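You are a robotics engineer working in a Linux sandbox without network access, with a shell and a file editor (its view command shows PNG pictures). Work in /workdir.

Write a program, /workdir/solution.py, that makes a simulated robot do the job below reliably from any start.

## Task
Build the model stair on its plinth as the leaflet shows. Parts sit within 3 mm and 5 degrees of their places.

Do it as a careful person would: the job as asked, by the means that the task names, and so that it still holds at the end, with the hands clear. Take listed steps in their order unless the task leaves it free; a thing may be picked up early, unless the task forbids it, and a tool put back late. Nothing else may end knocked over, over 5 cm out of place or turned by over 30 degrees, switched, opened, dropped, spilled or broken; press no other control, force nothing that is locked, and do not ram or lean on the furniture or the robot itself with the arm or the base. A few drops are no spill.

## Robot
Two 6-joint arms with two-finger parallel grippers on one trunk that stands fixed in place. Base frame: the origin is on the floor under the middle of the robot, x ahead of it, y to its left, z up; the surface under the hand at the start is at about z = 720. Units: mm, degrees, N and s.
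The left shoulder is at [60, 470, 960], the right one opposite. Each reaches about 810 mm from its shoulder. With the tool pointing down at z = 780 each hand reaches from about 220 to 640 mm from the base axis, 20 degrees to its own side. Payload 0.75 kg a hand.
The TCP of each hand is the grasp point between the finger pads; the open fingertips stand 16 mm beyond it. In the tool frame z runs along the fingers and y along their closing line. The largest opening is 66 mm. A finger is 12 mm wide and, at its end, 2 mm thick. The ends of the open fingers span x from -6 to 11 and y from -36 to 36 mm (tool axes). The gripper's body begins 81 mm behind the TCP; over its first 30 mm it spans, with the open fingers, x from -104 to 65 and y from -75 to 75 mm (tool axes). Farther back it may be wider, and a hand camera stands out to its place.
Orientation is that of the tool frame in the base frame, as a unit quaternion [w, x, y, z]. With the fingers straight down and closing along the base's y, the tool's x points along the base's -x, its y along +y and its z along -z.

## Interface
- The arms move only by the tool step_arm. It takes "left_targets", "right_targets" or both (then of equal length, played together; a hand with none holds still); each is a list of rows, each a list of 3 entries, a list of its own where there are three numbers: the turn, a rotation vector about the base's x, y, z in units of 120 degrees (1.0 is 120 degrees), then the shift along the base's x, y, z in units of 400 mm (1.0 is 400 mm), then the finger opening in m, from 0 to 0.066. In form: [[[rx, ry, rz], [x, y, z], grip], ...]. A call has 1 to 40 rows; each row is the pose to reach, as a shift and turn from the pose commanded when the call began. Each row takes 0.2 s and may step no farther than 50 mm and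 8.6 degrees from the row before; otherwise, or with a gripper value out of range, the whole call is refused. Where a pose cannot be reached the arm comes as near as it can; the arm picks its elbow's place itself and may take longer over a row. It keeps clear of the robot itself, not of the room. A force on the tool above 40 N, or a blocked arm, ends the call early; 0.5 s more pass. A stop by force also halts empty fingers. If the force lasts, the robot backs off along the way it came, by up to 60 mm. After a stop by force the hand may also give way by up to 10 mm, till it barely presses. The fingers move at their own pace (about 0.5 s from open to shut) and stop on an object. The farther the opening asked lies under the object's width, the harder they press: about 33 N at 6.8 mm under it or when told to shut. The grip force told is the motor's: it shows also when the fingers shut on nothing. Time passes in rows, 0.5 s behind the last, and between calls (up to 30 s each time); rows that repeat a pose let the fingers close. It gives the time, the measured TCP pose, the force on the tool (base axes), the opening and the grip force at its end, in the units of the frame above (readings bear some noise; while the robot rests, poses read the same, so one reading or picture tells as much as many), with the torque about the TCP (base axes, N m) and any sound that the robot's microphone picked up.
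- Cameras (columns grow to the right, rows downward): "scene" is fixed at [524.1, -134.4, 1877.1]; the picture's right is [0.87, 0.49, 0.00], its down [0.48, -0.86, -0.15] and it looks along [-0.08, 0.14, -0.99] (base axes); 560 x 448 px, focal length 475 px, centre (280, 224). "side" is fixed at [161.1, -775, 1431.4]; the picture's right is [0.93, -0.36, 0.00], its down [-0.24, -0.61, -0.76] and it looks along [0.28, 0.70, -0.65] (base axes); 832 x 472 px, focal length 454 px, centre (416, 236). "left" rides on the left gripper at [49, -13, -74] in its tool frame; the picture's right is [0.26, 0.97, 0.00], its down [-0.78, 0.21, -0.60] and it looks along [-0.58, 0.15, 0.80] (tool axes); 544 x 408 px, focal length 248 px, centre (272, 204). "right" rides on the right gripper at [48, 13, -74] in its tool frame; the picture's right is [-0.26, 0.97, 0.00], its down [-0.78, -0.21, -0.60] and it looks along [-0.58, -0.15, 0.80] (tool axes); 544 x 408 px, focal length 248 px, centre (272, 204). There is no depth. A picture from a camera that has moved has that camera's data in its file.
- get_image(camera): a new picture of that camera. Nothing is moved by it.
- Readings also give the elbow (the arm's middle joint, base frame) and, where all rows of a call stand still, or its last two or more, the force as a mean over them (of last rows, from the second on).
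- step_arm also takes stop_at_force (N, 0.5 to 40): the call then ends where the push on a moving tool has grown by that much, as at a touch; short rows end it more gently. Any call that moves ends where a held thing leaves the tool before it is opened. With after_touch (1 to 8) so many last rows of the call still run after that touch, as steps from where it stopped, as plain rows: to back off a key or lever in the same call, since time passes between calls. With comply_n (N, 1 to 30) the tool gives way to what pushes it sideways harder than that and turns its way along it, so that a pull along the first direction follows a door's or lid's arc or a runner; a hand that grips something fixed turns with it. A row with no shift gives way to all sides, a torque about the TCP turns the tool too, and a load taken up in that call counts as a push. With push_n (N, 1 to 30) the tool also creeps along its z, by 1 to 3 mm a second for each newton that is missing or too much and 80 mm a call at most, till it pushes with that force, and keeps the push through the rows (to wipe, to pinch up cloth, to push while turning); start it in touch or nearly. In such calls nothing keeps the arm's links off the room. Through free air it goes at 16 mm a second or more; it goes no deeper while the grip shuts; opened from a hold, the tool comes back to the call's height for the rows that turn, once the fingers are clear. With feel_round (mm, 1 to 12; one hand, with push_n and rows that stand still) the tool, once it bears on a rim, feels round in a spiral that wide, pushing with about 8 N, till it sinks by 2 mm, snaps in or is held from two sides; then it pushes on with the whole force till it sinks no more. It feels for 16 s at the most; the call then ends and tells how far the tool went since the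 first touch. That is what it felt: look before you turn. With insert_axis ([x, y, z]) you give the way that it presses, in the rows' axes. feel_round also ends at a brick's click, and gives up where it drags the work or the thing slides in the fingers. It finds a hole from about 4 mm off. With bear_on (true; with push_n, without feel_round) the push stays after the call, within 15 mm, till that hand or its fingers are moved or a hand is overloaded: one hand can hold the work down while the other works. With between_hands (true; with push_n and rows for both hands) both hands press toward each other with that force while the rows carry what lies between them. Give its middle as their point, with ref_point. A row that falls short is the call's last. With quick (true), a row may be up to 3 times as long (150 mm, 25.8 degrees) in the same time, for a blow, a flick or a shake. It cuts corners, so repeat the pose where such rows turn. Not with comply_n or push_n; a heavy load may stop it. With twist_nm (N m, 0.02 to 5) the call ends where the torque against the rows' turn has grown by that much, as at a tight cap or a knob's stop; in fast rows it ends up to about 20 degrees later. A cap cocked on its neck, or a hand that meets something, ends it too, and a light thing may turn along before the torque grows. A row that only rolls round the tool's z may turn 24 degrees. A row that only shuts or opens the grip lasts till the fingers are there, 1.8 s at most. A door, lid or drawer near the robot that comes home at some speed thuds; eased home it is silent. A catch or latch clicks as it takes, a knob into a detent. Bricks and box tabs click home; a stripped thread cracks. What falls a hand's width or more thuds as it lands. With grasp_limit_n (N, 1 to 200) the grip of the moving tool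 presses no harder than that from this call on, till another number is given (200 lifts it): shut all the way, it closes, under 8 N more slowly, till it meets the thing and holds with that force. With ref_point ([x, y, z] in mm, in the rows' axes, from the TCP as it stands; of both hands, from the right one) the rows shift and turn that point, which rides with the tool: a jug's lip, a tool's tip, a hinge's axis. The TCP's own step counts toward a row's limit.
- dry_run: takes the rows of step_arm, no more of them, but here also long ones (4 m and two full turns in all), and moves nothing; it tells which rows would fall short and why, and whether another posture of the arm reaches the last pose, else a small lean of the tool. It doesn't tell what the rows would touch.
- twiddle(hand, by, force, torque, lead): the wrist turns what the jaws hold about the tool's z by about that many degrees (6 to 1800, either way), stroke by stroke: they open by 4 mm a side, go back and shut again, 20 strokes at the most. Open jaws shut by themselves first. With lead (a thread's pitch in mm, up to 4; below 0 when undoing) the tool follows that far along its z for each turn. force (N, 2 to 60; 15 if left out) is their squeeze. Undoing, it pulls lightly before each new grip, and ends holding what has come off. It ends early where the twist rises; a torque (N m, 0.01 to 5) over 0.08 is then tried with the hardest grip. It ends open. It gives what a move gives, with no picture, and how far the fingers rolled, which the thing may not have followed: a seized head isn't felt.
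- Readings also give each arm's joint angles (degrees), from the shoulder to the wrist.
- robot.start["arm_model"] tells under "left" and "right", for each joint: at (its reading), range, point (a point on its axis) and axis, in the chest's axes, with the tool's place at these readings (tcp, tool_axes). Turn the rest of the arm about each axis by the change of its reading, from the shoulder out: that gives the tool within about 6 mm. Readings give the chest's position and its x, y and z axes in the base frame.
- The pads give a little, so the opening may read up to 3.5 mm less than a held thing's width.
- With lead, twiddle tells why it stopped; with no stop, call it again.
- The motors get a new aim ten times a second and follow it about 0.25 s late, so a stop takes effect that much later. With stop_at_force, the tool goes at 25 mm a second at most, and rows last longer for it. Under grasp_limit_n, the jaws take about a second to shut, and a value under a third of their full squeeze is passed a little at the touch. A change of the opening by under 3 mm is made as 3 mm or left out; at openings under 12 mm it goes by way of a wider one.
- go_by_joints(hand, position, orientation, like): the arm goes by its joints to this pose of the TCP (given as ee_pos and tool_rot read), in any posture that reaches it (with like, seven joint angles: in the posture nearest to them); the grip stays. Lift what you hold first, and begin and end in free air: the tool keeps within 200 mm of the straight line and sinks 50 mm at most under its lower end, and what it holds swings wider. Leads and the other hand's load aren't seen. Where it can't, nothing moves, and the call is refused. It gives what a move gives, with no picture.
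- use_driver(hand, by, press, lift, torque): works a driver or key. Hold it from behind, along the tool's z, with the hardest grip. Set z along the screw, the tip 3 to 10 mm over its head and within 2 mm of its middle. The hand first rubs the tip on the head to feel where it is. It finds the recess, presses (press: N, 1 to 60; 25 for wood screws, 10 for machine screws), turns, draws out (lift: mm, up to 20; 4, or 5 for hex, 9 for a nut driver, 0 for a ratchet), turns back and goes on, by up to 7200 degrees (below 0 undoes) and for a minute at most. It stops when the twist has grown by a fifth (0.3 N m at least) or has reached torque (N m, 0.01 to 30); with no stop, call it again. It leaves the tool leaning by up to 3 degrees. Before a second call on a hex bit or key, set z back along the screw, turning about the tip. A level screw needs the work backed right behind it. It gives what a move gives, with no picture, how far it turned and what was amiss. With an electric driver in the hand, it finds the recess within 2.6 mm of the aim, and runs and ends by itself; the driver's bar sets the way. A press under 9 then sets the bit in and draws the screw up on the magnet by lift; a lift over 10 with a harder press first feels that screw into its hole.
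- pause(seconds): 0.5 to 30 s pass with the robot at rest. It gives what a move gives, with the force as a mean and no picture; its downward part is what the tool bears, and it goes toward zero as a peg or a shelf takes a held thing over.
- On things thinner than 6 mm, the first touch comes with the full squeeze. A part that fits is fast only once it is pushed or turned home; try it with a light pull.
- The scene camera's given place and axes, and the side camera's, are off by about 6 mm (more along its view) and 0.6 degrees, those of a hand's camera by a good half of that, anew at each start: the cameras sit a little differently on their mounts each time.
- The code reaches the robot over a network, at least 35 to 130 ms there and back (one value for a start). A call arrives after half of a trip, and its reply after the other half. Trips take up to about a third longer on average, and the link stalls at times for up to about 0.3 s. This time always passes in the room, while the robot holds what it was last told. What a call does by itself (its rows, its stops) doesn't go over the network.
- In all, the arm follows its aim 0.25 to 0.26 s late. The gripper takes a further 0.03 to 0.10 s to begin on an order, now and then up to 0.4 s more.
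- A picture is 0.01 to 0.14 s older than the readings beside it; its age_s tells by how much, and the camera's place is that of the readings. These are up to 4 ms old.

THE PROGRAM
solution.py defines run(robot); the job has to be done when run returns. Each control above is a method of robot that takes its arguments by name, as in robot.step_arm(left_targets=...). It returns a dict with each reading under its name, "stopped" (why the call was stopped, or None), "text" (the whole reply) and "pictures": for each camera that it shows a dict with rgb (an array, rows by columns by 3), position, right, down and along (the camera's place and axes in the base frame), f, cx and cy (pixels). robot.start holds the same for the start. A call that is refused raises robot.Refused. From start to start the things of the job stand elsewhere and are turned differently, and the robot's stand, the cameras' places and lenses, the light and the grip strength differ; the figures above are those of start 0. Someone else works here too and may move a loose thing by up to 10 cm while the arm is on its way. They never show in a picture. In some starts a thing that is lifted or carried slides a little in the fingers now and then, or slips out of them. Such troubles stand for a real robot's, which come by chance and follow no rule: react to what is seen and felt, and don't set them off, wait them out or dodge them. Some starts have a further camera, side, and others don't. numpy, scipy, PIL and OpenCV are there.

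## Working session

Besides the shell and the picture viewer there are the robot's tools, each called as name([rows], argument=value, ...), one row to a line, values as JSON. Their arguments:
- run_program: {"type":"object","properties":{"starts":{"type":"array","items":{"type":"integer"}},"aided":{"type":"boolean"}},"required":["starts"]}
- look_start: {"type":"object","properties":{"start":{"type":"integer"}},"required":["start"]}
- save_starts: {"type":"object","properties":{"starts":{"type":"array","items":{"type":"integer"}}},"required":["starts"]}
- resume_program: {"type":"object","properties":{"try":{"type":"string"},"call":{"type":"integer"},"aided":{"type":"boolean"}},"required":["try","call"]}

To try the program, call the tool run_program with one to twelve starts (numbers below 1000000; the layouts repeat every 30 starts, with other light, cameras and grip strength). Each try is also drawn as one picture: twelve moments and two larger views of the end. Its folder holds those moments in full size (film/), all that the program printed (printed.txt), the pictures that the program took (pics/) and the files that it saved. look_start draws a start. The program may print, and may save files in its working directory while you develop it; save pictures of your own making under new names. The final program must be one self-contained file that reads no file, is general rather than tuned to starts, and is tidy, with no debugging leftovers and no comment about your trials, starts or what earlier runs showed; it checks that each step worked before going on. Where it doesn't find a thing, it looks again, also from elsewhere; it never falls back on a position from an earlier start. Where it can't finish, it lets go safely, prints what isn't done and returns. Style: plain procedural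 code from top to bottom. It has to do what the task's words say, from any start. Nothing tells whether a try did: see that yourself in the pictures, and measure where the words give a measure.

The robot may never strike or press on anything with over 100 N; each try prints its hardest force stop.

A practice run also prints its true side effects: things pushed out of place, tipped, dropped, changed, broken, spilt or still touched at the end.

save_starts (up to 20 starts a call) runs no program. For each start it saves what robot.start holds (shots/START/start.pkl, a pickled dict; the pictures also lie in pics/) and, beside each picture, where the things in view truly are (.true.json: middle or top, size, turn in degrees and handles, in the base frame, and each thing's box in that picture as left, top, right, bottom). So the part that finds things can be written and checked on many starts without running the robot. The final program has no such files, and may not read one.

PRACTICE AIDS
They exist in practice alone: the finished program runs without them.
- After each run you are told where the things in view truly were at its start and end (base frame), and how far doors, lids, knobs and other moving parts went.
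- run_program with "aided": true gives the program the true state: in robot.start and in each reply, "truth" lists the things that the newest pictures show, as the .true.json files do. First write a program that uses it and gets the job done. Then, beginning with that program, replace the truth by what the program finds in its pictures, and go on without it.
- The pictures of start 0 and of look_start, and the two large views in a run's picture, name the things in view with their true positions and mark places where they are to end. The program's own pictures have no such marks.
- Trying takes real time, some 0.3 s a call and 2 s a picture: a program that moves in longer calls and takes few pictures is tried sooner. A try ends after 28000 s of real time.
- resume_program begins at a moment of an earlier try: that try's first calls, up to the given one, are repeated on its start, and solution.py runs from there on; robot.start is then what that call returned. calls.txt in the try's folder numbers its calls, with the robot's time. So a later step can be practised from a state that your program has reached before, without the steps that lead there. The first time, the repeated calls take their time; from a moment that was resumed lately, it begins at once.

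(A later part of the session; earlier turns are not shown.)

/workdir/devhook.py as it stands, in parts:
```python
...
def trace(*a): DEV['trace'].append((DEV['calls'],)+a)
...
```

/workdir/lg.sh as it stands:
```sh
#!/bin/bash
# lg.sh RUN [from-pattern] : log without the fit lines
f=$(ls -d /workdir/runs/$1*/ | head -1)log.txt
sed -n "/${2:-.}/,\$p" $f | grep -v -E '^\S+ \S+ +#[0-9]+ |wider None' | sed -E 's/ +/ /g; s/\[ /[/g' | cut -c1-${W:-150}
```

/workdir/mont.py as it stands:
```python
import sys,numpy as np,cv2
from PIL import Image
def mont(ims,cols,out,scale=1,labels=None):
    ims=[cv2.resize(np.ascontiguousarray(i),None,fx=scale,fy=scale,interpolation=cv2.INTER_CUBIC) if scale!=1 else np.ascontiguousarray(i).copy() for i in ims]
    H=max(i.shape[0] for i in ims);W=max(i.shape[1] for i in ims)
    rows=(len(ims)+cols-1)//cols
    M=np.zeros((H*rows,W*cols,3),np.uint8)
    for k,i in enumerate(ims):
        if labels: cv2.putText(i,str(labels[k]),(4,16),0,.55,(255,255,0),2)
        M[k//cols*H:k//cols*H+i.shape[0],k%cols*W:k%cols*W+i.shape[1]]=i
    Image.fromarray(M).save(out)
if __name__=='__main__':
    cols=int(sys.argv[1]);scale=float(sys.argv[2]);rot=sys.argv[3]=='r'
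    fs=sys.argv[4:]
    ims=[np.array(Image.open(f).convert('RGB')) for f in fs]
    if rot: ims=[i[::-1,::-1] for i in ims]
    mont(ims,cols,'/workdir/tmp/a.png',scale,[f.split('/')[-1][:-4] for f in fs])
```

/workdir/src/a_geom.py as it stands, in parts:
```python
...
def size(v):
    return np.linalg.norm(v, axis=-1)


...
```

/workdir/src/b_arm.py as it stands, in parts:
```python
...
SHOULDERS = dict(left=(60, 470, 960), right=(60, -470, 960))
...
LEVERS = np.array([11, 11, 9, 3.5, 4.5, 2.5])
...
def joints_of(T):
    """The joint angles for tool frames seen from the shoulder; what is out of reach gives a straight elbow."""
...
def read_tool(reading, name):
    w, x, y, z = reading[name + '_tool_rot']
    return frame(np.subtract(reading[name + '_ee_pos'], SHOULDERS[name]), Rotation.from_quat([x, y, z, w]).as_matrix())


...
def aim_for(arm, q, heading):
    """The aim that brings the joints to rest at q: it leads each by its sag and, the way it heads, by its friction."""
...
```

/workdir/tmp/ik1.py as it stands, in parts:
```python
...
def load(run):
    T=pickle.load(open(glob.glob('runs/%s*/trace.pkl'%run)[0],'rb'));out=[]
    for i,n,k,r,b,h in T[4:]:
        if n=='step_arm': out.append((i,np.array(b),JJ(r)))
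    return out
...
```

View /workdir/runs/030_start8/film.png

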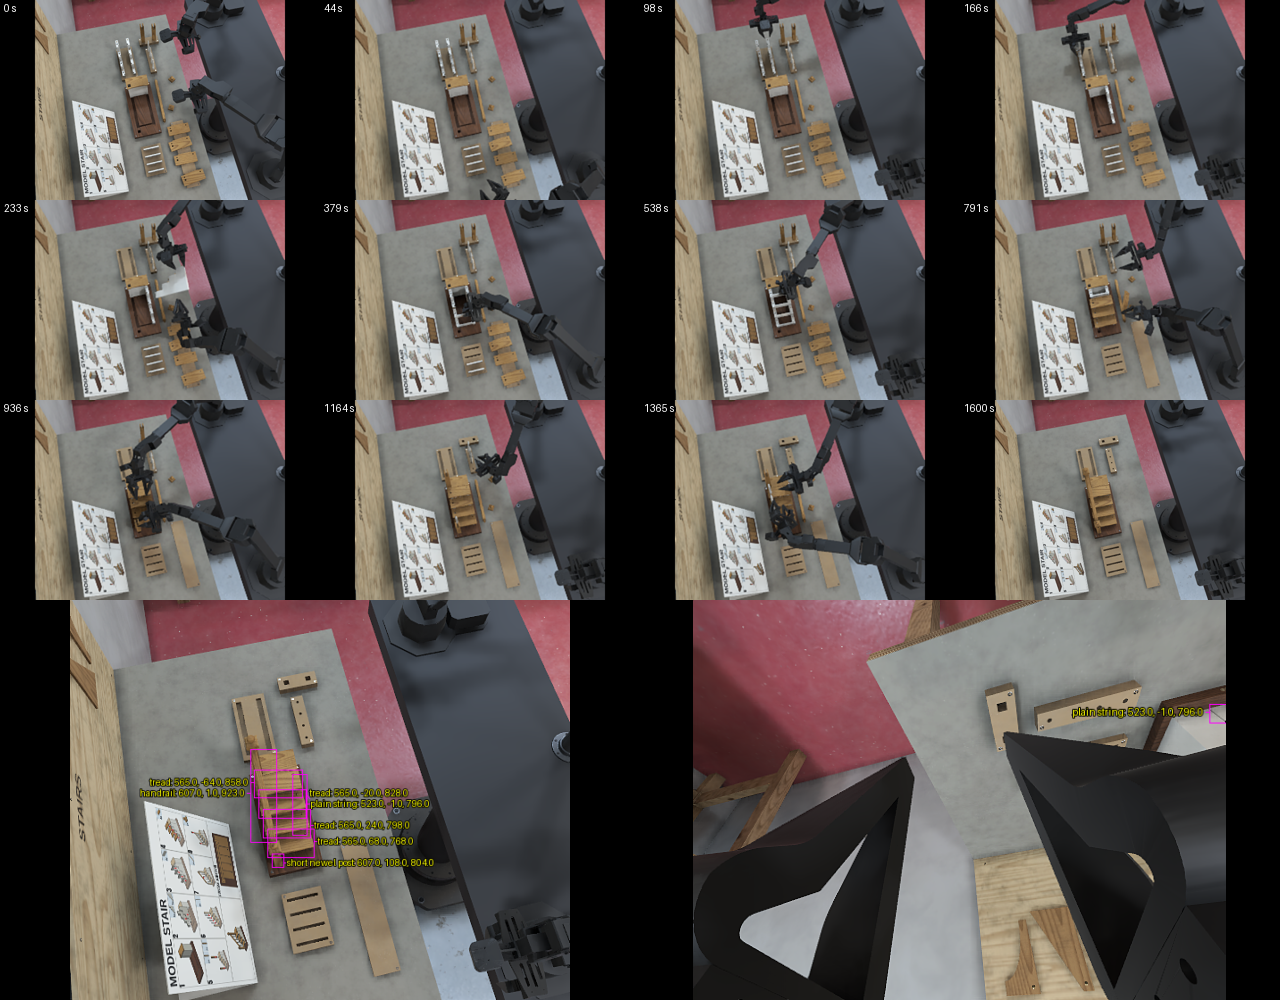

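```bash
cd /workdir; cat sh.py; grep -E "^\[(33[0-9]|34[0-9]|35[0-3]) " runs/030_start1/log.txt | grep "#" | cut -c1-150 | sed -E 's/ +/ /g' | tail -24
```

```text
# usage: sh.py run [-r raw] [-z zoom on edges] [-c cols] n n n
from dev import *
a=sys.argv[1:];run=a.pop(0);raw='-r' in a;zoom='-z' in a;cols=3
if '-c' in a: i=a.index('-c');cols=int(a[i+1]);del a[i:i+2]
ims=[];W=1620//cols;H=W*3//4
for n in [int(x) for x in a if x[0]!='-']:
    d=load_shot(run,n);v=d['view'];x0,y0,w=0,0,v['extent'][0]
    if zoom:
        px=project(v,carry(d['M'],d['edges']['points']))[0];c=(px.min(0)+px.max(0))/2;w=min(540,max(120,np.ptp(px[:,0])*1.25,np.ptp(px[:,1])*1.6))
        x0,y0=np.clip(c-[w/2,w*3/8],0,v['extent']-[w,w*.75])
    s=W/w;im=overlay(v,[] if raw else [d['edges']],s,(x0,y0,x0+w,y0+w*.75),d['M']);im=cv2.resize(im,(W,H))
    cv2.putText(im,'%d %s %s %.2f'%(n,d['who'],d['name'],d['q']),(4,14),0,.5,(255,255,0),1);ims.append(im)
mont(ims,cols,'/workdir/tmp/a.png')
[331 613|390] #237 left None n 611 q 0.74 x [ 0.8 -1.04 -0.3 -0.13 -0.08 -0.09] sd [0.08 0.09 0.14 0.06 0.08 0.07]
[331 613|390] #238 left riser 3 n 62 q 0.84 x [-0.05 0.02 0.16 -0.03 -0.11 0.02] sd [0.37 0.18 0.98 0.39 1.3 0.38]
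[334 617|393] #239 left None n 562 q 0.74 x [-0.57 1.06 0.13 0.06 0.08 0.01] sd [0.07 0.08 0.15 0.07 0.08 0.07]
[334 617|393] #240 left riser 3 n 59 q 0.73 x [-0.5 0.12 -0.22 0.03 0.13 0.11] sd [0.4 0.2 1.05 0.4 1.46 0.44]
[336 619|395] #241 left None n 567 q 0.71 x [-0.06 -0.05 -0.09 -0.04 0.01 -0.02] sd [0.07 0.08 0.13 0.07 0.07 0.06]
[336 619|395] #242 left riser 3 n 57 q 0.71 x [ 0.26 0.13 -0.12 0.09 0.11 0.04] sd [0.42 0.22 1.12 0.41 1.59 0.48]
[338 621|397] #243 left None n 568 q 0.73 x [-0.23 0.2 -0.06 0.03 -0.03 -0.03] sd [0.07 0.07 0.13 0.06 0.07 0.06]
[338 621|397] #244 left riser 3 n 56 q 0.56 x [-0.01 0.23 -0.33 0.17 0.28 0.14] sd [0.59 0.23 1.2 0.42 1.72 0.5 ]
[340 624|399] #245 left None n 550 q 0.7 x [ 0.35 0.02 -0. -0.04 0.07 0.02] sd [0.07 0.07 0.13 0.06 0.07 0.06]
[340 624|399] #246 left riser 3 n 54 q 0.53 x [-0.02 0.27 -0.36 0.12 0.38 0.29] sd [0.71 0.24 1.26 0.43 1.83 0.52]
[342 626|401] #247 left None n 499 q 0.61 x [-0.17 -0.15 -0.07 -0.06 -0.01 0.08] sd [0.09 0.08 0.15 0.06 0.08 0.06]
[342 626|401] #248 left riser 3 n 51 q 0.42 x [ 0.42 0.17 -0.04 0.17 0.02 0.09] sd [0.53 0.24 1.29 0.44 1.92 0.53]
[344 628|403] #249 left None n 507 q 0.71 x [-0.15 0.19 -0.24 0.01 -0.02 -0.01] sd [0.07 0.07 0.13 0.06 0.07 0.06]
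[344 628|403] #250 left riser 3 n 42 q 0.44 x [-0.04 0.21 -0.17 0.31 0.05 0.1 ] sd [0.91 0.25 1.33 0.48 2.05 0.59]
[348 634|406] #251 left None n 669 q 0.69 x [0.3 0.03 0.19 0.03 0.03 0.03] sd [0.09 0.08 0.15 0.07 0.08 0.07]
[348 634|406] #252 left riser 3 n 123 q 0.57 x [0.07 1.17 0.35 2.27 0.46 3.1 ] sd [2.48 0.33 2.13 0.64 2.07 0.56]
[351 640|409] #253 left None n 785 q 0.59 x [ 0.21 -0.1 -0.1 -0.09 0.03 -0.01] sd [0.09 0.1 0.15 0.06 0.07 0.05]
[351 640|409] #254 left riser 3 n 142 q 0.49 x [-2.21 5.5 -0.38 1.16 5.7 19.45] sd [1.42 3.09 4.09 2.16 2.1 1.46]
[353 647|412] #255 left None n 671 q 0.68 x [ 0.15 -0.72 0.05 -0.23 -0.12 0.03] sd [0.15 0.22 0.21 0.08 0.09 0.06]
[353 647|413] #256 left riser 3 n 93 q 0.16 x [ 0.05 -0.16 0.12 -0.01 -0.09 -0.01] sd [0.64 0.49 0.66 0.67 0.65 0.61]
```

```bash
cd /workdir; python3 sh.py 030_start1 239 243 247 251 253 255
```

```text
(no output)
```

View /workdir/tmp/a.png

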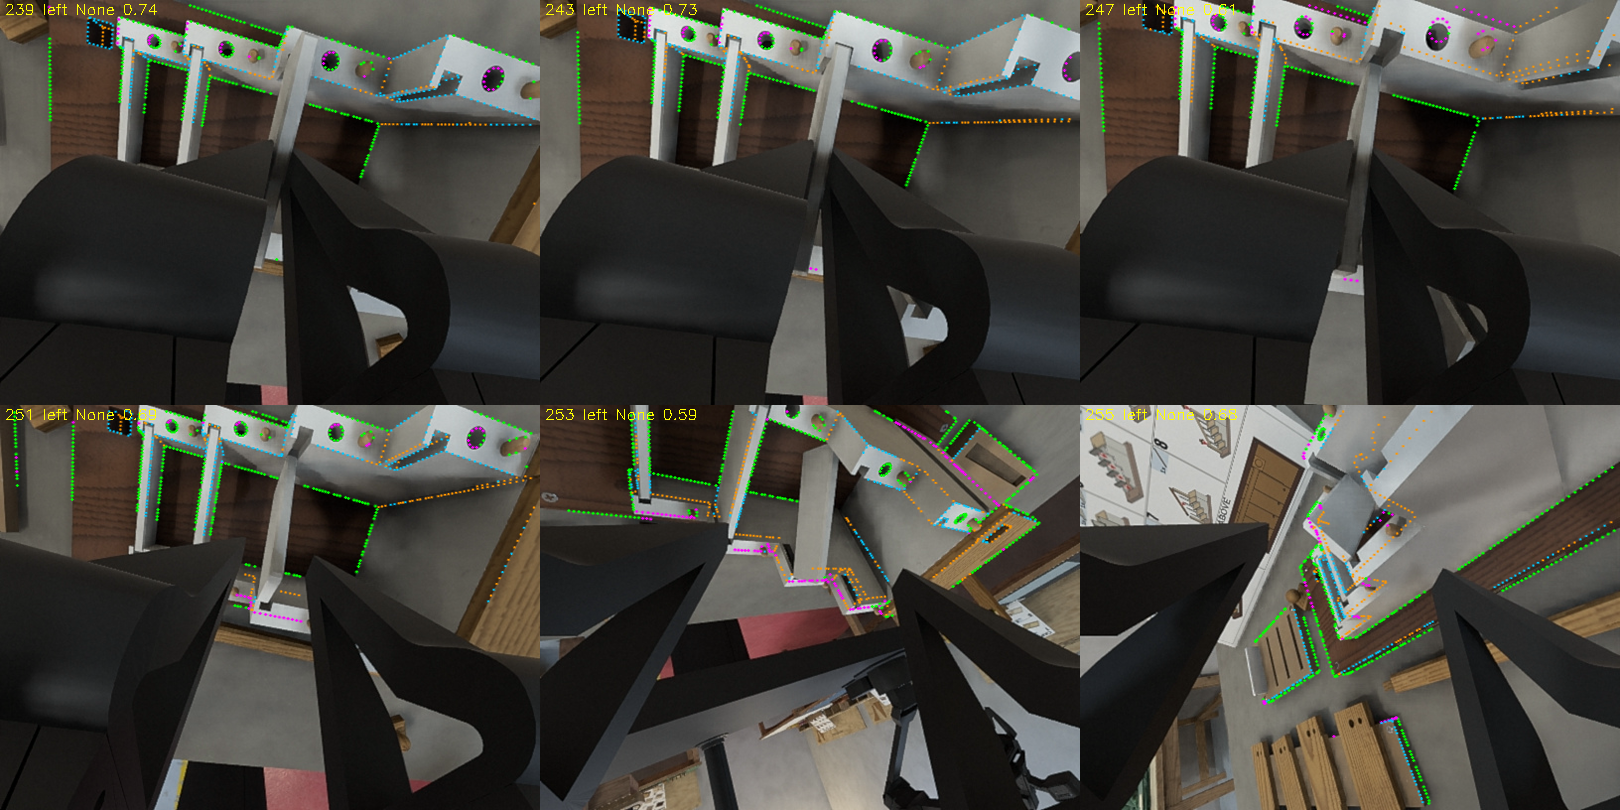

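```bash
cd /workdir; W=150 ./lg.sh 030_start2 "STATE riser 2" | grep -v -E "travel|seen|closed|sweep|wider" | sed -E 's/aside.*//' | head -90; echo; W=150 ./lg.sh 030_start6 "STATE tread 2" | grep -v -E "travel|seen|closed|sweep|wider" | sed -E 's/aside.*//'| head -90
```

```text
[176 330|218] STATE riser 2 call 176
[176 330|221] PLAN riser 2 0 0 0.49 left at [0. 0. 7.] dir [0.5 0. -0.9] cl [-0. -1. -0.]
[189 356|232] in hand 0.69 [-2.51 0.47 3.44 1.33 -1.11 0.7 ] 5.0
[189 356|235] PLAN riser 2 0.12 0 0.14 left at [1. 1. 11.] dir [0.5 -0. -0.9] cl [-0. -1. 0.]
[190 362|238] posts []
[191 362|239] at 0.81 [1.67 4.6 52.65 0.06 -0.19 0.15]
[193 365|241] at 0.86 [1.51 -0.54 40.67 0.08 -0.21 -0.09]
[196 369|244] lower 32.65 -> 25.62 off [0.96 0.31 25.48 -0.03 -0.21 0.23] 
[198 371|246] lower 25.62 -> 19.73 off [-0.06 0.25 19.48 0.17 -0.36 -0.13] 
[200 374|248] lower 19.73 -> 12.87 off [1.47 -0.19 12.68 -0.36 -0.28 -0.12] 
[202 376|250] lower 12.87 -> 8.78 off [1.12 -0.74 8.48 -0.18 -0.43 -0.21] 
[204 378|251] lower 8.78 -> 4.13 off [0.83 -0.47 3.97 -0.04 -0.23 -0.13] 
[206 380|254] lower 4.13 -> -0.8 off [-0.42 -0.24 -0.9 0.31 -0.15 -0.28] 
[210 386|256] PUT riser 2 0.98 [0.12 -0.16 0.07 0.76 0.03 -0.03]
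[210 386|256] STATE riser 3 call 210
[210 386|258] PLAN riser 3 0 0 2.5 left at [1. 0. 7.] dir [0.6 0. -0.8] cl [-0. -1. -0.]
[223 408|268] in hand 0.76 [-1.87 0.31 3.02 1.08 -2.64 1.52] 5.0
[223 408|269] PLAN riser 3 0.12 0 1.52 left at [0. 0. 11.] dir [0.7 -0. -0.7] cl [0. -1. 0.]
[224 414|273] posts []
[225 414|273] at 0.73 [2.15 5.85 52.44 -0.22 -0.08 0.1 ]
[227 417|275] at 0.85 [1.11 -0.09 40.32 -0.08 -0.2 0.14]
[230 421|278] lower 33.13 -> 27.35 off [0.06 1.07 27.2 0.14 0.22 0.41] 
[232 423|280] lower 27.35 -> 17.4 off [0.21 -0.22 17.36 0.24 0.06 -0.34] 
[234 425|282] lower 17.4 -> 11.99 off [-0.22 0.06 11.73 -0.02 -0.38 -0.25] 
[236 428|284] lower 11.99 -> 4.65 off [1.21 -0.35 4.47 -0.17 -0.25 -0.09] 
[238 430|286] lower 4.65 -> -1.43 off [0.34 -0.6 -1.5 -0.05 -0.1 -0.24] 
[242 435|289] PUT riser 3 0.99 [0.18 -0.17 0.15 0.68 0.13 0.23]
[242 435|289] STATE riser 4 call 242
[242 435|290] PLAN riser 4 0 0 6.95 left at [-27. -0. 7.] dir [0.6 0. -0.8] cl [0. -1. 0.] -> right at [-0. -0. 7.] dir [-0.5 -0. -0.9] cl [-0. 1. -0.
[256 459|300] in hand 0.74 [-1.37 0.53 2.68 1.38 -4.04 1.63] 5.0
[256 459|301] PLAN riser 4 0.12 0 6.02 left at [-28. 1. 10.] dir [0.7 -0. -0.7] cl [0. -1. 0.] -> right at [-1. 0. 7.] dir [-0.5 0. -0.9] cl [0. 1. 0.
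[269 483|316] in hand 0.61 [0.41 0.05 0.39 0.35 1.05 -0.56] 5.0
[269 483|317] PLAN riser 4 0.25 0 0.02 right at [0. -0. 7.] dir [-0.5 0. -0.9] cl [0. 1. 0.]
[272 502|325] posts [1.64 1.61 2.2 2.03 2.62]
[276 511|331] at 0.62 [0.58 4.14 52.29 0.8 0.41 -0.65]
[279 514|333] at 0.68 [0.7 0.73 39.76 -0.2 -0.34 0.14]
[283 518|336] lower 34.53 -> 29.79 off [0.68 1.8 29.34 0.21 -0.65 0.39] 
[286 520|339] lower 29.79 -> 29.21 off [2.12 1.15 28.84 0.3 -0.53 0.25] 
[287 523|341] lower 29.21 -> 29.52 off [1.01 0.77 29.22 0.04 -0.44 0.47] 
[288 524|342] lower 29.52 -> 28.86 off [0.14 0.76 28.77 0.02 -0.12 0.09] 
[291 526|344] lower 28.86 -> 29.18 off [0.69 1.74 29.13 -0.02 -0.07 0.41] 
[292 528|346] lower 29.18 -> 29.34 off [1.95 0.12 29.08 0.18 -0.37 -0.41] 
[293 530|347] lower 29.34 -> 32.84 off [-0.96 0.87 32.69 -0.36 0.22 0.12] 
[296 532|349] lower 32.84 -> 31.85 off [0.97 2.6 31.77 0.16 0.12 0.32] 
[297 534|350] lower 31.85 -> 28.72 off [0.68 -0.62 28.71 0.14 0.01 0.12] 
[298 536|351] lower 28.72 -> 24.84 off [0.46 -1.82 24.67 -0.38 0.25 -0.15] 
[301 538|353] lower 24.84 -> 19.5 off [1.39 0.08 19.46 -0.32 0.06 -0.02] 
[304 541|356] lower 19.5 -> 14.14 off [2. -0.01 14.08 -0.16 0.08 -0.18] 
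[307 543|359] lower 14.14 -> 10.03 off [-0.3 0.25 9.43 -0.16 -0.86 -0.74] 
[310 546|363] lower 10.03 -> 5.38 off [-0.82 0.55 4.65 0.18 -1.06 -0.82] 
[313 549|367] lower 5.38 -> 0.1 off [-1.06 0.45 -0.58 0.34 -0.99 -0.45] 
[318 555|372] PUT riser 4 0.47 [-0. -0.28 0.01 -0.08 0.02 -0.33]
[322 567|377] PUT riser 4 0.92 [3.04 26.32 -1.46 7.4 5.45 -4.23]
[324 577|381] PUT riser 4 0.48 [1.64 2.57 -1.95 0.18 -0.22 -0.68]
[326 583|385] scene riser 4 [(np.float64(0.3), array([-206., -588., 4.])), (np.float64(0.28), array([-206., -589., 4.])), (np.float64(0.26), array([-1
[328 590|388] inspect riser 4 [] [] []
[330 592|390] inspect riser 4 [] [] []
[335 611|402] inspect riser 4 [0.23 0.19 0.18 0.18 0.17 0.17] [154.63 -48.28 -10.39] [128.13 55.73 53.4 ]
[340 634|414] inspect riser 4 [0.05 0.03 0.02 0.01 0.01 0.01] [-62.94 21.44 31.85] [275.6 45.2 5. ]
[344 648|421] inspect riser 4 [] [] []
[351 672|433] inspect riser 4 [] [] []
[361 706|450] inspect riser 4 [] [] []
[367 720|459] scene riser 4 [(np.float64(0.33), array([-235., -589., 3.])), (np.float64(0.14), array([-222., -577., 27.])), (np.float64(0.14), array([
[369 726|464] inspect riser 4 [0.04 0.04 0.04 0.01 0.01 0.01] [-27.11 -38.71 -12.53] [-235.82 -592.13 17.01]
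[371 731|466] inspect riser 4 [] [] []
[377 756|480] inspect riser 4 [0. 0. 0. 0. 0. 0.] [74.23 -63.65 -67.07] [68.97 -191.17 22.62]
[382 776|493] inspect riser 4 [0.31 0.24 0.11 0.11 0.09 0.09] [15.26 -66.44 98.94] [69.46 7.82 33.32]
[395 829|522] inspect riser 4 [0.01 0.01 0.01 0.01 0. 0. ] [-15.19 69.79 -153.05] [-16.38 -535.98 12. ]
[399 845|530] inspect riser 4 [] [] []
[404 866|544] inspect riser 4 [0.24 0.23 0.17 0.16 0.15 0.06] [25.44 -46.97 -86.76] [69.17 205.47 32.07]
[409 883|552] FINISHED ['riser 4', 'tread 1', 'tread 2', 'tread 3', 'tread 4', 'short post', 'tall post', 'spindle 1', 'spindle 2', 'spindle 3', 'spin

[470 851|564] STATE tread 2 call 470
[473 870|577] inspect tread 2 [0.52 0.52 0.52 0.17 0.16 0.06] [-0.12 0.19 7.85] [-163.89 388.35 12.05]
[473 870|579] PLAN tread 2 0 0 15.78 left at [57. 1. -0.] dir [-0. 0. -1.] cl [0. 1. 0.] -> right at [24. -0. 2.] dir [0.6 0. 0.8] cl [0. -1. -0.] -> 
[485 892|588] in hand 0.76 [-0.09 -0.31 -0.87 0.01 -0.37 -0.19] 49.4
[485 892|590] PLAN tread 2 0.12 0 13.27 left at [57. 1. -1.] dir [-0. 0. -1.] cl [0. 1. 0.]
[486 898|593] posts [1. 1.46 1.56 1.11 1.79 1.4 1.18 1.19 1.32 1.61 1.67]
[489 906|598] at 0.6 [-0.27 11.27 40.49 -0.44 -0.02 -0.09]
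[492 910|601] at 0.53 [1.02 5.21 15.04 0.12 -0.12 0.17]
[495 913|604] at 0.53 [0.98 2.12 16.66 0.18 0.04 0.23]
[499 918|609] lower 3.81 -> 0.28 off [1.67 1.3 0.17 -0.34 0.04 -0.53] 
[504 924|613] PUT tread 2 0.6 [2.08 2.5 -1.39 -3.64 -0.3 0.32]
[507 937|618] PUT tread 2 0.78 [0.27 2.73 4.59 -9.28 -0.13 -0.66]
[509 943|621] PUT tread 2 0.66 [3.52 2.59 0.83 -7.72 -1.39 -0.97]
[509 943|623] PLAN tread 2 1.12 0 19.82 left at [57. 1. -0.] dir [-0. 0. -1.] cl [0. 1. 0.] -> right at [21. -0. 3.] dir [-0.2 0. 1. ] cl [0. -1. 0.] 
[521 966|637] in hand 0.66 [0.51 -0.07 -0.34 0.22 -0.4 -0.43] 49.8
[521 966|638] PLAN tread 2 1.25 0 12.22 left at [58. 1. -1.] dir [-0. 0. -1.] cl [0. 1. 0.]
[522 970|641] posts [1.08 1.2 1.01 1.14 1.74 1.67 1.84 1.24 1.64 1.69 1.24 1.03 1.61 1.34]
[526 983|648] at 0.63 [0. 12.3 42.4 -2.32 1.51 -0.56]
[529 986|651] at 0.54 [0.43 4.32 13.15 -0.41 -0.25 -0.16]
[532 990|653] at 0.5 [-0.42 0.69 18.62 -0.12 -0.03 -0.14]
[536 995|657] lower 3.05 -> -0.64 off [1.4 0.15 -1.07 -0.45 -0.46 -0.2 ] 
[541 1001|660] PUT tread 2 0.67 [-0.08 0.39 -0.15 0.1 -0.04 -0.17]
[541 1001|660] STATE tread 3 call 541
[545 1021|668] inspect tread 3 [0.49 0.49 0.16 0.16 0.04 0.02] [-0.17 0.29 -2.02] [-166.2 217.76 11.77]
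[545 1021|670] PLAN tread 3 0 0 11.09 left at [55. 1. -0.] dir [-0. 0. -1.] cl [0. 1. 0.] -> right at [-57. 1. -0.] dir [0.8 0. -0.6] cl [-0. -1. -0.]
[555 1039|674] in hand 0.75 [0.62 -0.34 -0.21 -0.06 -0.19 -0.31] 49.4
[555 1039|675] PLAN tread 3 0.12 0 10.11 left at [56. 1. -1.] dir [-0. -0. -1.] cl [0. 1. -0.] -> right at [-57. 1. -0.] dir [0.8 0. -0.6] cl [-0. -1.
[571 1074|685] in hand 0.86 [0.42 0.22 1.37 -0.05 0.23 -0.24] 49.4
[571 1074|686] PLAN tread 3 0.25 0 1.63 right at [-58. 1. 0.] dir [0.8 0. -0.6] cl [-0. -1. -0.]
[573 1085|690] posts [0.94 0.92 0.86 0.88 0.98 1.1 0.94 0.87 0.92]
[577 1092|693] at 0.71 [-0.3 10.61 38.42 1.12 1.17 -0.09]
[580 1096|695] at 0.72 [-1.99 2.85 9.8 -0.57 0.4 0.16]
[583 1099|697] at 0.72 [-4.16 2.27 16.08 -0.42 0.31 0.43]
[587 1104|700] lower 11.35 -> 7.22 off [-1.33 2.11 7.09 0.07 0.2 0.39] 
[590 1106|702] lower 7.22 -> 10.82 off [-1.57 2.48 8.85 -0.23 -2.6 0.54] 
[591 1110|703] lower 10.82 -> 9.72 off [-1.68 3.17 9.58 0.3 0.28 0.6 ] 
[592 1112|704] lower 9.72 -> 11.34 off [-1.06 3.06 11.44 0.49 0.02 0.18] 
[595 1113|705] lower 11.34 -> 10.44 off [-2.91 2.3 8.85 -0.1 2.13 0.67] 
[596 1116|706] lower 10.44 -> 10.06 off [-3.68 3.34 10.01 0.04 -0.08 0.58] 
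[597 1118|707] lower 10.06 -> 13.39 off [-3.64 3.12 13.34 -0.17 0.02 0.46] 
[600 1120|709] lower 13.39 -> 10.03 off [-3.99 2.48 8.6 -0.2 1.89 0.87] 
[601 1124|710] lower 10.03 -> 11.69 off [-0.69 2.89 11.71 0.49 -0.13 0.16] 
[602 1125|711] lower 11.69 -> 12.39 off [-1.9 2.89 12.3 -0.03 -0.11 0.68] 
[605 1127|713] lower 12.39 -> 11.63 off [-2.48 2.29 9.52 0.25 2.95 0.6 ] 
[606 1131|714] lower 11.63 -> 14.35 off [-4.2 2.88 14.1 -0.01 0.33 0.64] 
[607 1133|715] lower 14.35 -> 19.45 off [-2.08 2.22 19.43 0.52 -0.2 -0.13] 
[610 1135|717] lower 19.45 -> 17.22 off [-3.22 3.42 12.66 0.57 6.44 2.48] 
[611 1140|719] lower 17.22 -> 19.19 off [-2.24 2.89 19.1 -0.06 -0.11 0.31] 
[612 1142|720] lower 19.19 -> 19.58 off [-2.47 2.98 19.55 0.17 -0.09 0.6 ] 
[615 1144|722] lower 19.58 -> 20.31 off [-3.71 2.45 14.19 -0.25 8.26 1.13] 
[616 1150|724] lower 20.31 -> 21.74 off [-2.28 2.71 21.73 -0.01 -0.01 0.11] 
[617 1152|725] lower 21.74 -> 22.09 off [-2.4 2.75 22.02 0.01 -0.1 0.28] 
[620 1154|727] lower 22.09 -> 20.89 off [-3.94 2.3 16.28 0.9 6.57 1.02] 
[621 1161|729] LOST tread 3 0.0 [17.41 -34.31 134.31]
[621 1161|729] STOPPED right stopped in row 20 (right hand): the held thing left the tool; the commanded pose is now the measured one [1.3, 2.4, -0.6]
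[622 1162|729] aim set right [73.55 70.17 40.39 -77.96 77.23 -73.21] [0.02 0.23 0.64 0.11 0.11 0.1 ]
[625 1175|733] scene tread 3 [(np.float64(0.12), array([-21., 54., 82.])), (np.float64(0.09), array([-35., 36., 86.])), (np.float64(0.08), array([-16.
[627 1181|739] inspect tread 3 [0.08 0.07 0.06 0.05 0.05 0.04] [-171.75 0.38 0.56] [-1.96 72.84 54.1 ]
[654 1270|772] scene tread 3 [(np.float64(0.12), array([-33., 60., 77.])), (np.float64(0.11), array([-22., 52., 84.])), (np.float64(0.08), array([-34.
[656 1276|779] inspect tread 3 [0.09 0.08 0.07 0.06 0.04 0.02] [-3.63 -1.65 18.97] [-28.6 54.21 93.44]
[658 1284|785] inspect tread 3 [0.04 0.04 0.03 0.03 0.02 0.02] [8.48 -65.31 -154.51] [-52.75 70.53 73.74]
[683 1382|825] FINISHED ['tread 3', 'tread 4', 'short post', 'tall post', 'spindle 1', 'spindle 2', 'spindle 3', 'spindle 4', 'handrail', 'lower cap',
```

```bash
cd /workdir; grep -E "^\[(58[3-9]|59[0-9]|600|627) " runs/030_start6/log.txt | grep "#" | cut -c1-150 | sed -E 's/ +/ /g' | tail -24; python3 - <<'E'
import pickle,numpy as np
np.set_printoptions(precision=1,suppress=True,linewidth=200)
tr=pickle.load(open('runs/030_start6/trace.pkl','rb'))
for t in tr:
    if 578<=t[0]<=607 and t[1]=='step_arm': print(t[0],t[2],np.array(t[3]['right_joint angles']),t[4][-1],t[3]['right_ft_force'])
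E
```

```text
[583 1099|696] #442 right None n 370 q 0.7 x [-0.05 -0.25 0.02 0. 0.01 -0.04] sd [0.13 0.11 0.17 0.08 0.08 0.07]
[583 1099|697] #443 left None n 746 q 0.69 x [ 0.06 -0.18 0.05 -0.02 0.01 -0.01] sd [0.1 0.09 0.11 0.06 0.09 0.07]
[583 1099|697] #444 right tread 3 n 105 q 0.73 x [ 0. -0.04 0.02 -0.03 -0. 0. ] sd [0.15 0.1 0.2 0.22 0.15 0.16]
[583 1099|697] #445 left tread 3 n 186 q 0.71 x [-0.08 -0.04 0.02 -0.09 0.05 -0. ] sd [0.18 0.22 0.14 0.18 0.14 0.18]
[587 1104|700] #446 right None n 366 q 0.63 x [ 0.06 -0.07 0.08 0.02 0.06 -0.02] sd [0.13 0.1 0.16 0.08 0.08 0.08]
[587 1104|700] #447 left None n 694 q 0.66 x [ 0.19 -0.14 -0. -0. 0.03 0.04] sd [0.09 0.09 0.11 0.06 0.08 0.06]
[587 1104|700] #448 right tread 3 n 106 q 0.75 x [ 0.04 0.05 -0.1 -0.05 0.12 0.11] sd [0.22 0.11 0.32 0.34 0.49 0.21]
[587 1104|700] #449 left tread 3 n 196 q 0.77 x [-0.02 -0.03 -0.02 -0.1 -0. -0.02] sd [0.19 0.25 0.17 0.24 0.19 0.2 ]
[590 1106|701] #450 right None n 366 q 0.64 x [-0.06 0.09 -0.03 0. 0.05 -0.03] sd [0.13 0.1 0.14 0.07 0.07 0.07]
[590 1106|702] #451 left None n 694 q 0.66 x [ 0.19 -0. -0.07 0. 0.03 0.02] sd [0.09 0.09 0.11 0.06 0.08 0.06]
[590 1106|702] #452 right tread 3 n 103 q 0.73 x [-0.08 0.07 0.83 0. -1.09 0.28] sd [0.23 0.11 0.33 0.38 0.52 0.22]
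[590 1106|702] #453 left tread 3 n 190 q 0.74 x [ 0. -0.13 1.05 -0.26 -1.13 -0.16] sd [0.2 0.25 0.17 0.26 0.2 0.21]
[595 1113|705] #454 right None n 400 q 0.65 x [ 0.19 -0.08 0.15 0. 0.07 0. ] sd [0.12 0.1 0.16 0.08 0.07 0.07]
[595 1113|705] #455 left None n 705 q 0.68 x [ 0.03 -0.12 0.05 -0. 0.03 0.02] sd [0.09 0.09 0.11 0.06 0.08 0.06]
[595 1113|705] #456 right tread 3 n 105 q 0.73 x [ 0.1 0.08 -0.72 -0.09 0.84 0.17] sd [0.22 0.11 0.35 0.39 0.54 0.22]
[595 1113|705] #457 left tread 3 n 190 q 0.75 x [-0.13 0.13 -1.15 0. 1.09 0.11] sd [0.2 0.26 0.18 0.26 0.2 0.22]
[600 1120|709] #458 right None n 370 q 0.67 x [-0.13 -0.12 -0.12 -0.01 0.05 -0.02] sd [0.13 0.1 0.16 0.08 0.07 0.07]
[600 1120|709] #459 left None n 694 q 0.68 x [ 0.1 -0.01 -0.01 0.01 0.01 -0. ] sd [0.1 0.1 0.12 0.06 0.08 0.06]
[600 1120|709] #460 right tread 3 n 107 q 0.72 x [ 0.23 0.1 -0.68 -0.09 0.86 0.18] sd [0.23 0.11 0.34 0.39 0.51 0.21]
[600 1120|709] #461 left tread 3 n 187 q 0.75 x [-0.1 0.04 -0.84 0.15 0.9 0.08] sd [0.2 0.26 0.18 0.26 0.2 0.21]
[627 1181|735] #478 left None n 590 q 0.7 x [-0.34 0.05 0.19 -0.01 -0.01 -0.01] sd [0.15 0.14 0.18 0.09 0.11 0.09]
578 {'right_targets': 10} [ 71.5  62.6   0.   42.  -51.3  68.4 -91.6] [ 71.5  60.8  41.6 -51.6  68.4 -91.5] [-1.0, -6.1, -2.3]
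581 {'right_targets': 6} [ 71.7  61.1   0.   43.9 -51.6  68.  -91.1] [ 71.3  59.   44.2 -51.9  67.7 -90.6] [0.9, 3.8, -3.6]
584 {'right_targets': 6} [ 71.7  61.1   0.   45.  -51.9  67.  -90.1] [ 71.1  59.5  44.7 -52.2  67.  -89.5] [-1.5, -2.7, -1.8]
585 {'right_targets': 8} [ 71.4  61.8   0.   44.3 -52.2  66.7 -89.5] [ 70.9  60.1  44.6 -52.5  66.7 -88.9] [-1.2, -7.4, -2.5]
588 {'right_targets': 7} [ 71.6  62.    0.   44.5 -53.   66.6 -88.9] [ 70.9  60.4  44.9 -52.7  66.5 -88.3] [-1.2, -0.1, 0.3]
591 {'right_targets': 10} [ 71.   61.1   0.   43.8 -49.1  66.8 -91.7] [ 70.3  59.4  44.  -49.5  67.  -90.9] [-0.2, -0.4, -3.5]
592 {'right_targets': 6} [ 71.   61.2   0.   43.6 -49.2  67.  -91.3] [ 70.3  59.6  44.  -49.7  67.1 -90.7] [-0.3, 1.4, -0.2]
593 {'right_targets': 6} [ 71.1  61.2   0.   43.6 -49.3  67.2 -91.8] [ 70.2  59.3  44.2 -49.7  67.2 -90.8] [-2.5, -8.1, -2.0]
596 {'right_targets': 9} [ 71.7  61.4   0.   44.6 -51.8  67.1 -89.4] [ 70.5  59.5  44.9 -52.   67.2 -88.7] [-0.5, 3.1, -1.7]
597 {'right_targets': 7} [ 71.6  61.3   0.   44.  -51.4  67.7 -90. ] [ 70.4  59.   44.6 -51.7  67.7 -89.4] [4.0, 15.5, -3.9]
598 {'right_targets': 7} [ 71.6  61.3   0.   44.5 -51.8  67.2 -89.7] [ 70.2  59.2  44.9 -51.9  67.4 -88.9] [2.6, 13.5, -3.3]
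601 {'right_targets': 9} [ 71.8  62.    0.   43.9 -53.7  67.6 -87.8] [ 70.5  60.2  44.7 -54.   67.6 -87.1] [4.6, 17.9, -1.7]
602 {'right_targets': 6} [ 71.9  61.5   0.   44.9 -53.8  67.3 -88.1] [ 70.4  59.6  45.6 -54.1  67.5 -87. ] [-0.4, -2.7, -1.9]
603 {'right_targets': 6} [ 71.9  61.9   0.   43.7 -53.2  68.  -88.2] [ 70.4  59.8  44.9 -53.9  67.9 -87.3] [2.9, 12.6, -2.5]
606 {'right_targets': 11} [ 72.6  61.9   0.   44.9 -56.1  68.4 -86. ] [ 70.9  59.8  45.  -56.7  68.9 -85.4] [1.6, 13.4, -4.1]
607 {'right_targets': 7} [ 72.5  62.    0.   44.1 -56.4  68.9 -85.6] [ 70.8  60.4  44.8 -56.9  68.8 -84.9] [-3.4, -5.1, 1.0]
```

```bash
cd /workdir; python3 sh.py 030_start6 -z -c 2 446 449 453 461
```

```text
(no output)
```

View /workdir/tmp/a.png

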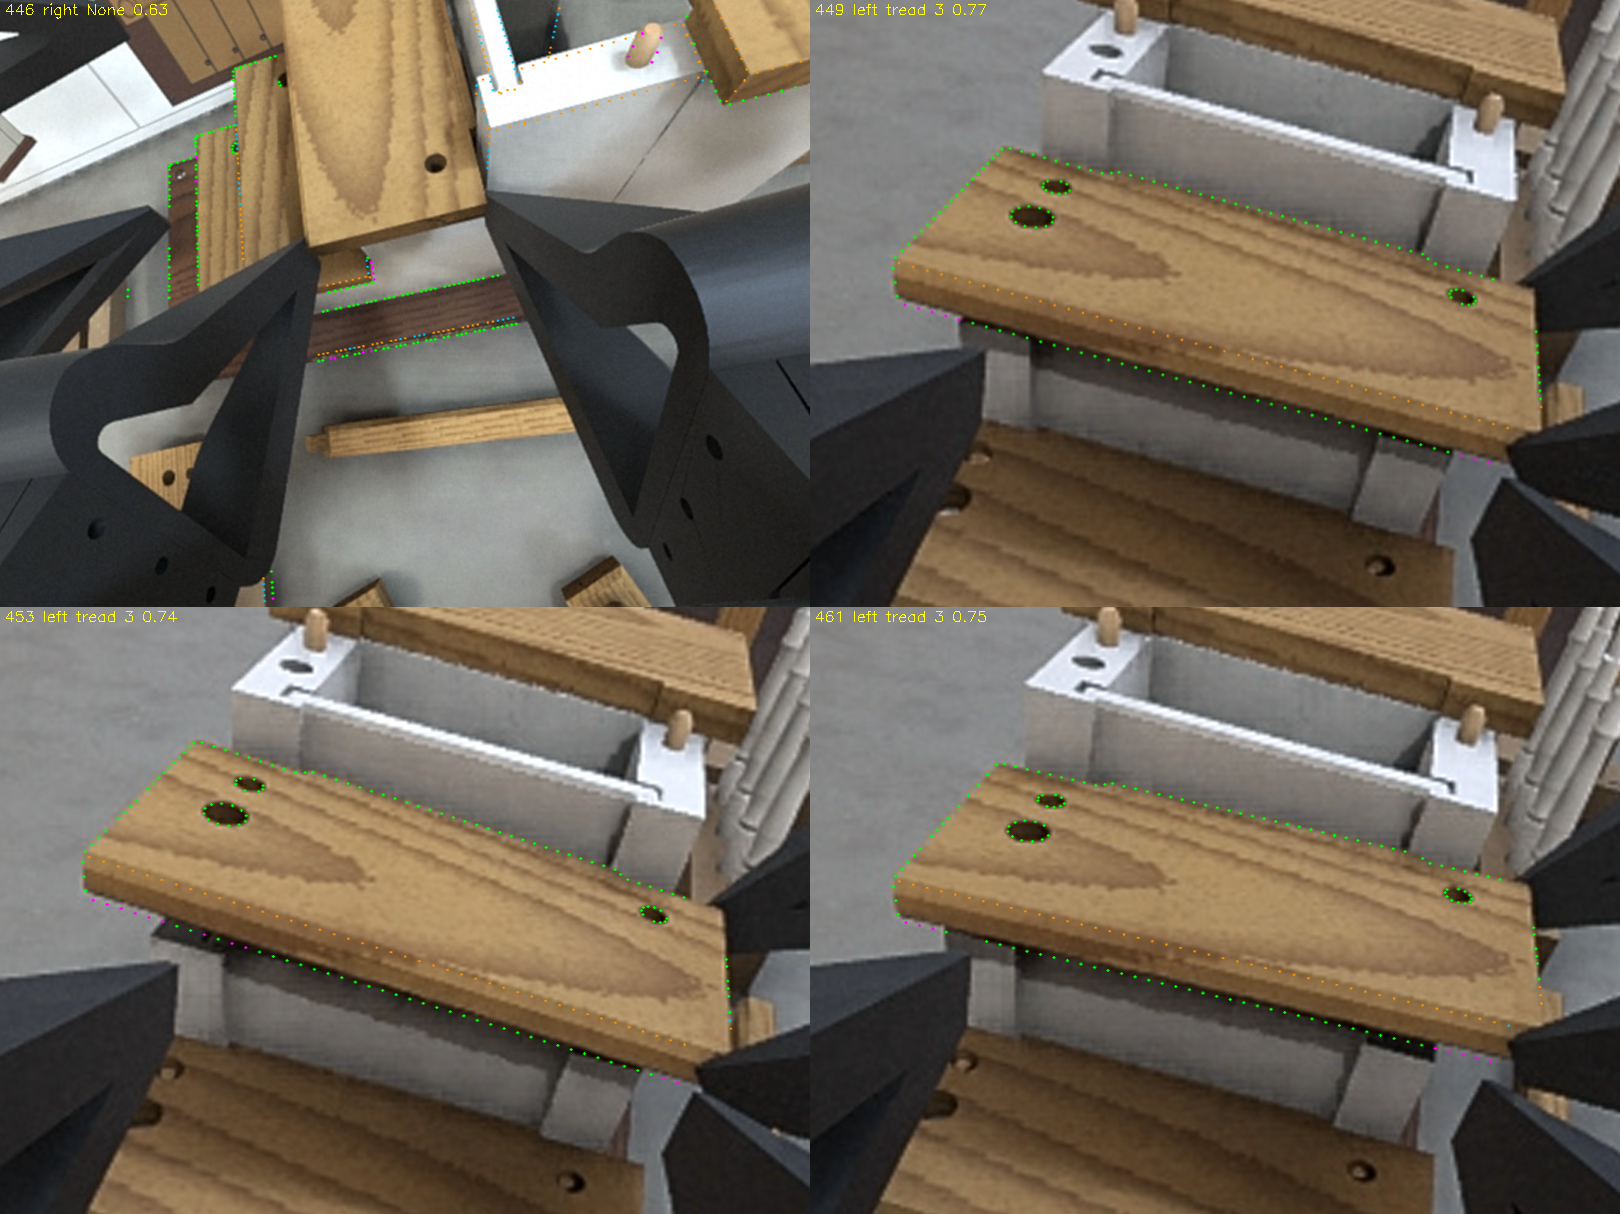

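```bash
cd /workdir; cat > tmp/lag.py <<'E'
import sys;sys.path.insert(0,'/workdir')
from dev import *
def moves(run):
    tr=pickle.load(open(glob.glob('/workdir/runs/%s*/trace.pkl'%run)[0],'rb'))
    last={};out=[]
    for c,n,k,r,b,held in tr:
        if 'left_ee_pos' not in r: continue
        q={a:joints_of(read_tool(r,a)) for a in SHOULDERS}
        if n=='step_arm' and b is not None and last:
            a='left' if 'left_targets' in k else 'right'
            out.append(dict(c=c,arm=a,q0=last[a],q=q[a],b=b,held=held and held[a],f=np.array(r[a+'_ft_force']),t=r['clock'],w=r[a+'_width']))
        last=q
    return out
Z=dict(sag=np.zeros(6),play=np.zeros(6))
if __name__=='__main__':
  for run in sys.argv[1:]:
    M=moves(run);rows=[]
    for m in M:
        b=m['b']
        if len(b)<4 or np.abs(b-b[0]).max()<1e-9: continue
        lead=b[-2];h=np.sign(lead-b[-1])*(np.abs(lead-b[-1])>0.03)
        res=lead-aim_for(Z,m['q'],h)   # extra lead that was needed
        moved=(m['q']-m['q0'])*h>0.12
        rows.append((m['c'],m['arm'],h,res,moved,size((m['q']-m['q0'])*LEVERS),m['held']))
    print(run,len(rows))
    for j in range(6):
        same=[];opp=[];al=[]
        for a,b in zip(rows,rows[1:]):
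            if a[1]==b[1] and b[5]<80 and a[4][j] and b[4][j] and not b[6]:
                (same if a[2][j]==b[2][j] else opp).append((a[3][j],b[3][j]))
            if b[4][j] and not b[6]: al.append((b[2][j],b[3][j]))
        al=np.array(al);s=np.array(same);o=np.array(opp)
        f=lambda s:'n%d r%.2f sd%.2f sdd%.2f'%(len(s),np.corrcoef(s.T)[0,1],s[:,1].std(),(s[:,1]-s[:,0]).std()) if len(s)>4 else '-'
        print(' j',j,'+ %.2f±%.2f  - %.2f±%.2f'%(al[al[:,0]>0,1].mean(),al[al[:,0]>0,1].std(),al[al[:,0]<0,1].mean(),al[al[:,0]<0,1].std()),'same',f(s),'opp',f(o))
E
python3 tmp/lag.py 030_start8 030_start6 030_start1 030_start2
```

```text
030_start8 400
 j 0 + -0.02±0.12  - 0.07±0.17 same n43 r0.29 sd0.09 sdd0.11 opp n24 r-0.00 sd0.11 sdd0.16
 j 1 + 0.05±0.15  - 0.12±0.23 same n60 r0.51 sd0.16 sdd0.15 opp n29 r0.17 sd0.12 sdd0.17
 j 2 + -0.04±0.25  - -0.10±0.21 same n60 r0.48 sd0.23 sdd0.24 opp n26 r-0.01 sd0.21 sdd0.29
 j 3 + -0.05±0.34  - -0.04±0.28 same n47 r0.20 sd0.33 sdd0.41 opp n15 r0.39 sd0.31 sdd0.33
 j 4 + -0.02±0.19  - -0.02±0.18 same n44 r0.32 sd0.20 sdd0.22 opp n26 r0.21 sd0.22 sdd0.26
 j 5 + -0.06±0.42  - 0.04±0.31 same n26 r0.58 sd0.30 sdd0.27 opp n9 r-0.78 sd0.57 sdd1.04
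030_start6 357
 j 0 + -0.07±0.16  - -0.03±0.17 same n12 r0.35 sd0.08 sdd0.09 opp n6 r-0.18 sd0.06 sdd0.07
 j 1 + 0.02±0.14  - 0.14±0.21 same n31 r0.21 sd0.11 sdd0.14 opp n14 r-0.04 sd0.09 sdd0.19
 j 2 + -0.08±0.16  - -0.03±0.21 same n25 r0.15 sd0.16 sdd0.19 opp n10 r-0.46 sd0.14 sdd0.25
 j 3 + -0.08±0.24  - 0.10±0.21 same n14 r0.47 sd0.23 sdd0.20 opp n12 r-0.43 sd0.20 sdd0.34
 j 4 + -0.07±0.19  - -0.00±0.14 same n39 r-0.08 sd0.11 sdd0.17 opp n9 r-0.05 sd0.19 sdd0.23
 j 5 + -0.06±0.26  - 0.04±0.31 same - opp n6 r0.21 sd0.26 sdd0.29
030_start1 222
 j 0 + -0.04±0.20  - -0.04±0.19 same n13 r0.62 sd0.08 sdd0.10 opp n9 r-0.29 sd0.10 sdd0.16
 j 1 + 0.04±0.17  - 0.06±0.29 same n19 r0.46 sd0.11 sdd0.14 opp n12 r0.01 sd0.17 sdd0.33
 j 2 + -0.08±0.22  - 0.01±0.29 same n15 r0.66 sd0.25 sdd0.23 opp n13 r-0.11 sd0.22 sdd0.35
 j 3 + -0.01±0.25  - 0.06±0.24 same n13 r0.13 sd0.14 sdd0.16 opp n10 r-0.65 sd0.16 sdd0.36
 j 4 + -0.07±0.15  - 0.02±0.19 same n21 r-0.01 sd0.17 sdd0.27 opp n13 r0.12 sd0.16 sdd0.27
 j 5 + 0.02±0.33  - -0.07±0.74 same n7 r0.57 sd0.15 sdd0.13 opp n8 r0.01 sd0.21 sdd1.51
030_start2 213
 j 0 + -0.05±0.27  - 0.08±0.18 same n19 r0.30 sd0.12 sdd0.14 opp n5 r0.14 sd0.12 sdd0.16
 j 1 + -0.02±0.16  - 0.03±0.19 same n13 r-0.13 sd0.14 sdd0.17 opp n11 r-0.17 sd0.15 sdd0.23
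 j 2 + 0.07±0.22  - 0.05±0.31 same n19 r0.32 sd0.22 sdd0.25 opp n7 r-0.04 sd0.09 sdd0.14
 j 3 + -0.04±0.32  - -0.03±0.27 same n12 r0.11 sd0.28 sdd0.37 opp n8 r-0.75 sd0.32 sdd0.52
 j 4 + -0.08±0.19  - -0.09±0.21 same n16 r0.53 sd0.21 sdd0.18 opp -
 j 5 + -0.11±0.39  - -0.03±0.35 same n7 r-0.44 sd0.27 sdd0.37 opp n7 r-0.42 sd0.36 sdd0.49
```

```bash
cd /workdir; cat tmp/exp5.py | head -60; cat tmp/e6.py; ls tmp | head -80
```

```text
def run(robot):
    world = new_world(robot)
    for arm in world['arms'].values():
        set_aim(world, arm, robot.start); drive(world, arm, [PARK], 0.8)
    arm = world['arms']['left']
    q = np.array([25, 40, 60, 39, 43, 115.]); E = np.eye(6)
    send(world, arm, [q * (1, 0, 1, 1, 1, 1), q]); q = q - 0.7 * E[1]; send(world, arm, [q])
    for tag, d, dith, n in (('twist', 0.06 * E[5], 0, 26), ('twist+dither', 0.06 * E[5], 0.25, 16), ('pitch', 0.05 * E[4], 0, 22), ('pitch+dither', 0.05 * E[4], 0.25, 16), ('waist', 0.02 * E[0], 0, 22),
                            ('rx', np.array([0, 0, -0.05, 0.1, 0.05, -0.1]), 0, 16), ('rx+dither', np.array([0, 0, -0.05, 0.1, 0.05, -0.1]), 0.25, 16)):
        trace('tag', tag, None, None, None)
        for _ in range(n):
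            q = q + d
            send(world, arm, [q + k * dith * E[1] for k in ((1, 0, -1, 0) if dith else (0,))])
    pickle.dump(DEV['trace'],open('trace.pkl','wb'))
import sys;sys.path.insert(0,'/workdir')
from dev import *
np.set_printoptions(precision=2,suppress=True,linewidth=220,sign=' ',floatmode='fixed')
T=pickle.load(open(glob.glob('runs/%s*/trace.pkl'%sys.argv[1])[0],'rb'))
def JJ(rd,n='left'):
    J=np.array(rd[n+'_joint angles']);s=-1 if n=='left' else 1;return np.array([s*J[0],J[1],J[3],s*J[4],J[5],s*J[6]])
aim=None;c=0;P=None
for i,n,k,r,b,h in T[4:]:
    if n=='tag': print(k);continue
    if n=='get_image': continue
    if b is not None: aim=b[-1]
    d=JJ(r)-aim;p=np.array(r['left_ee_pos'])
    print(i,np.array2string(d,precision=1),np.array2string(p-P,precision=1) if P is not None else '','%.1f'%(r['clock']-c));c=r['clock'];P=p
a.png
b.png
ba1.pkl
ba2.pkl
ba3.pkl
ba3.py
bp.py
cal19.pkl
cal29.pkl
cams5.pkl
e3.py
e4.py
e5.py
e6.py
e7.py
exp1.py
exp2.py
exp3.py
exp4.py
exp5.py
fg.py
fg0.pkl
fg2.pkl
fg2.py
fine.pkl
fine.py
fitsag.py
ik1.py
ik2.py
lag.py
leaf.py
m0.png
m1.png
m2.png
m3.png
m4.png
mont2.py
o1
o2
off.py
pl.py
pl2.py
r1.py
steps.pkl
surv.py
t.py
t2.py
t3.py
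t4.py
top.py
tr.py
tri.py
unw.py
```

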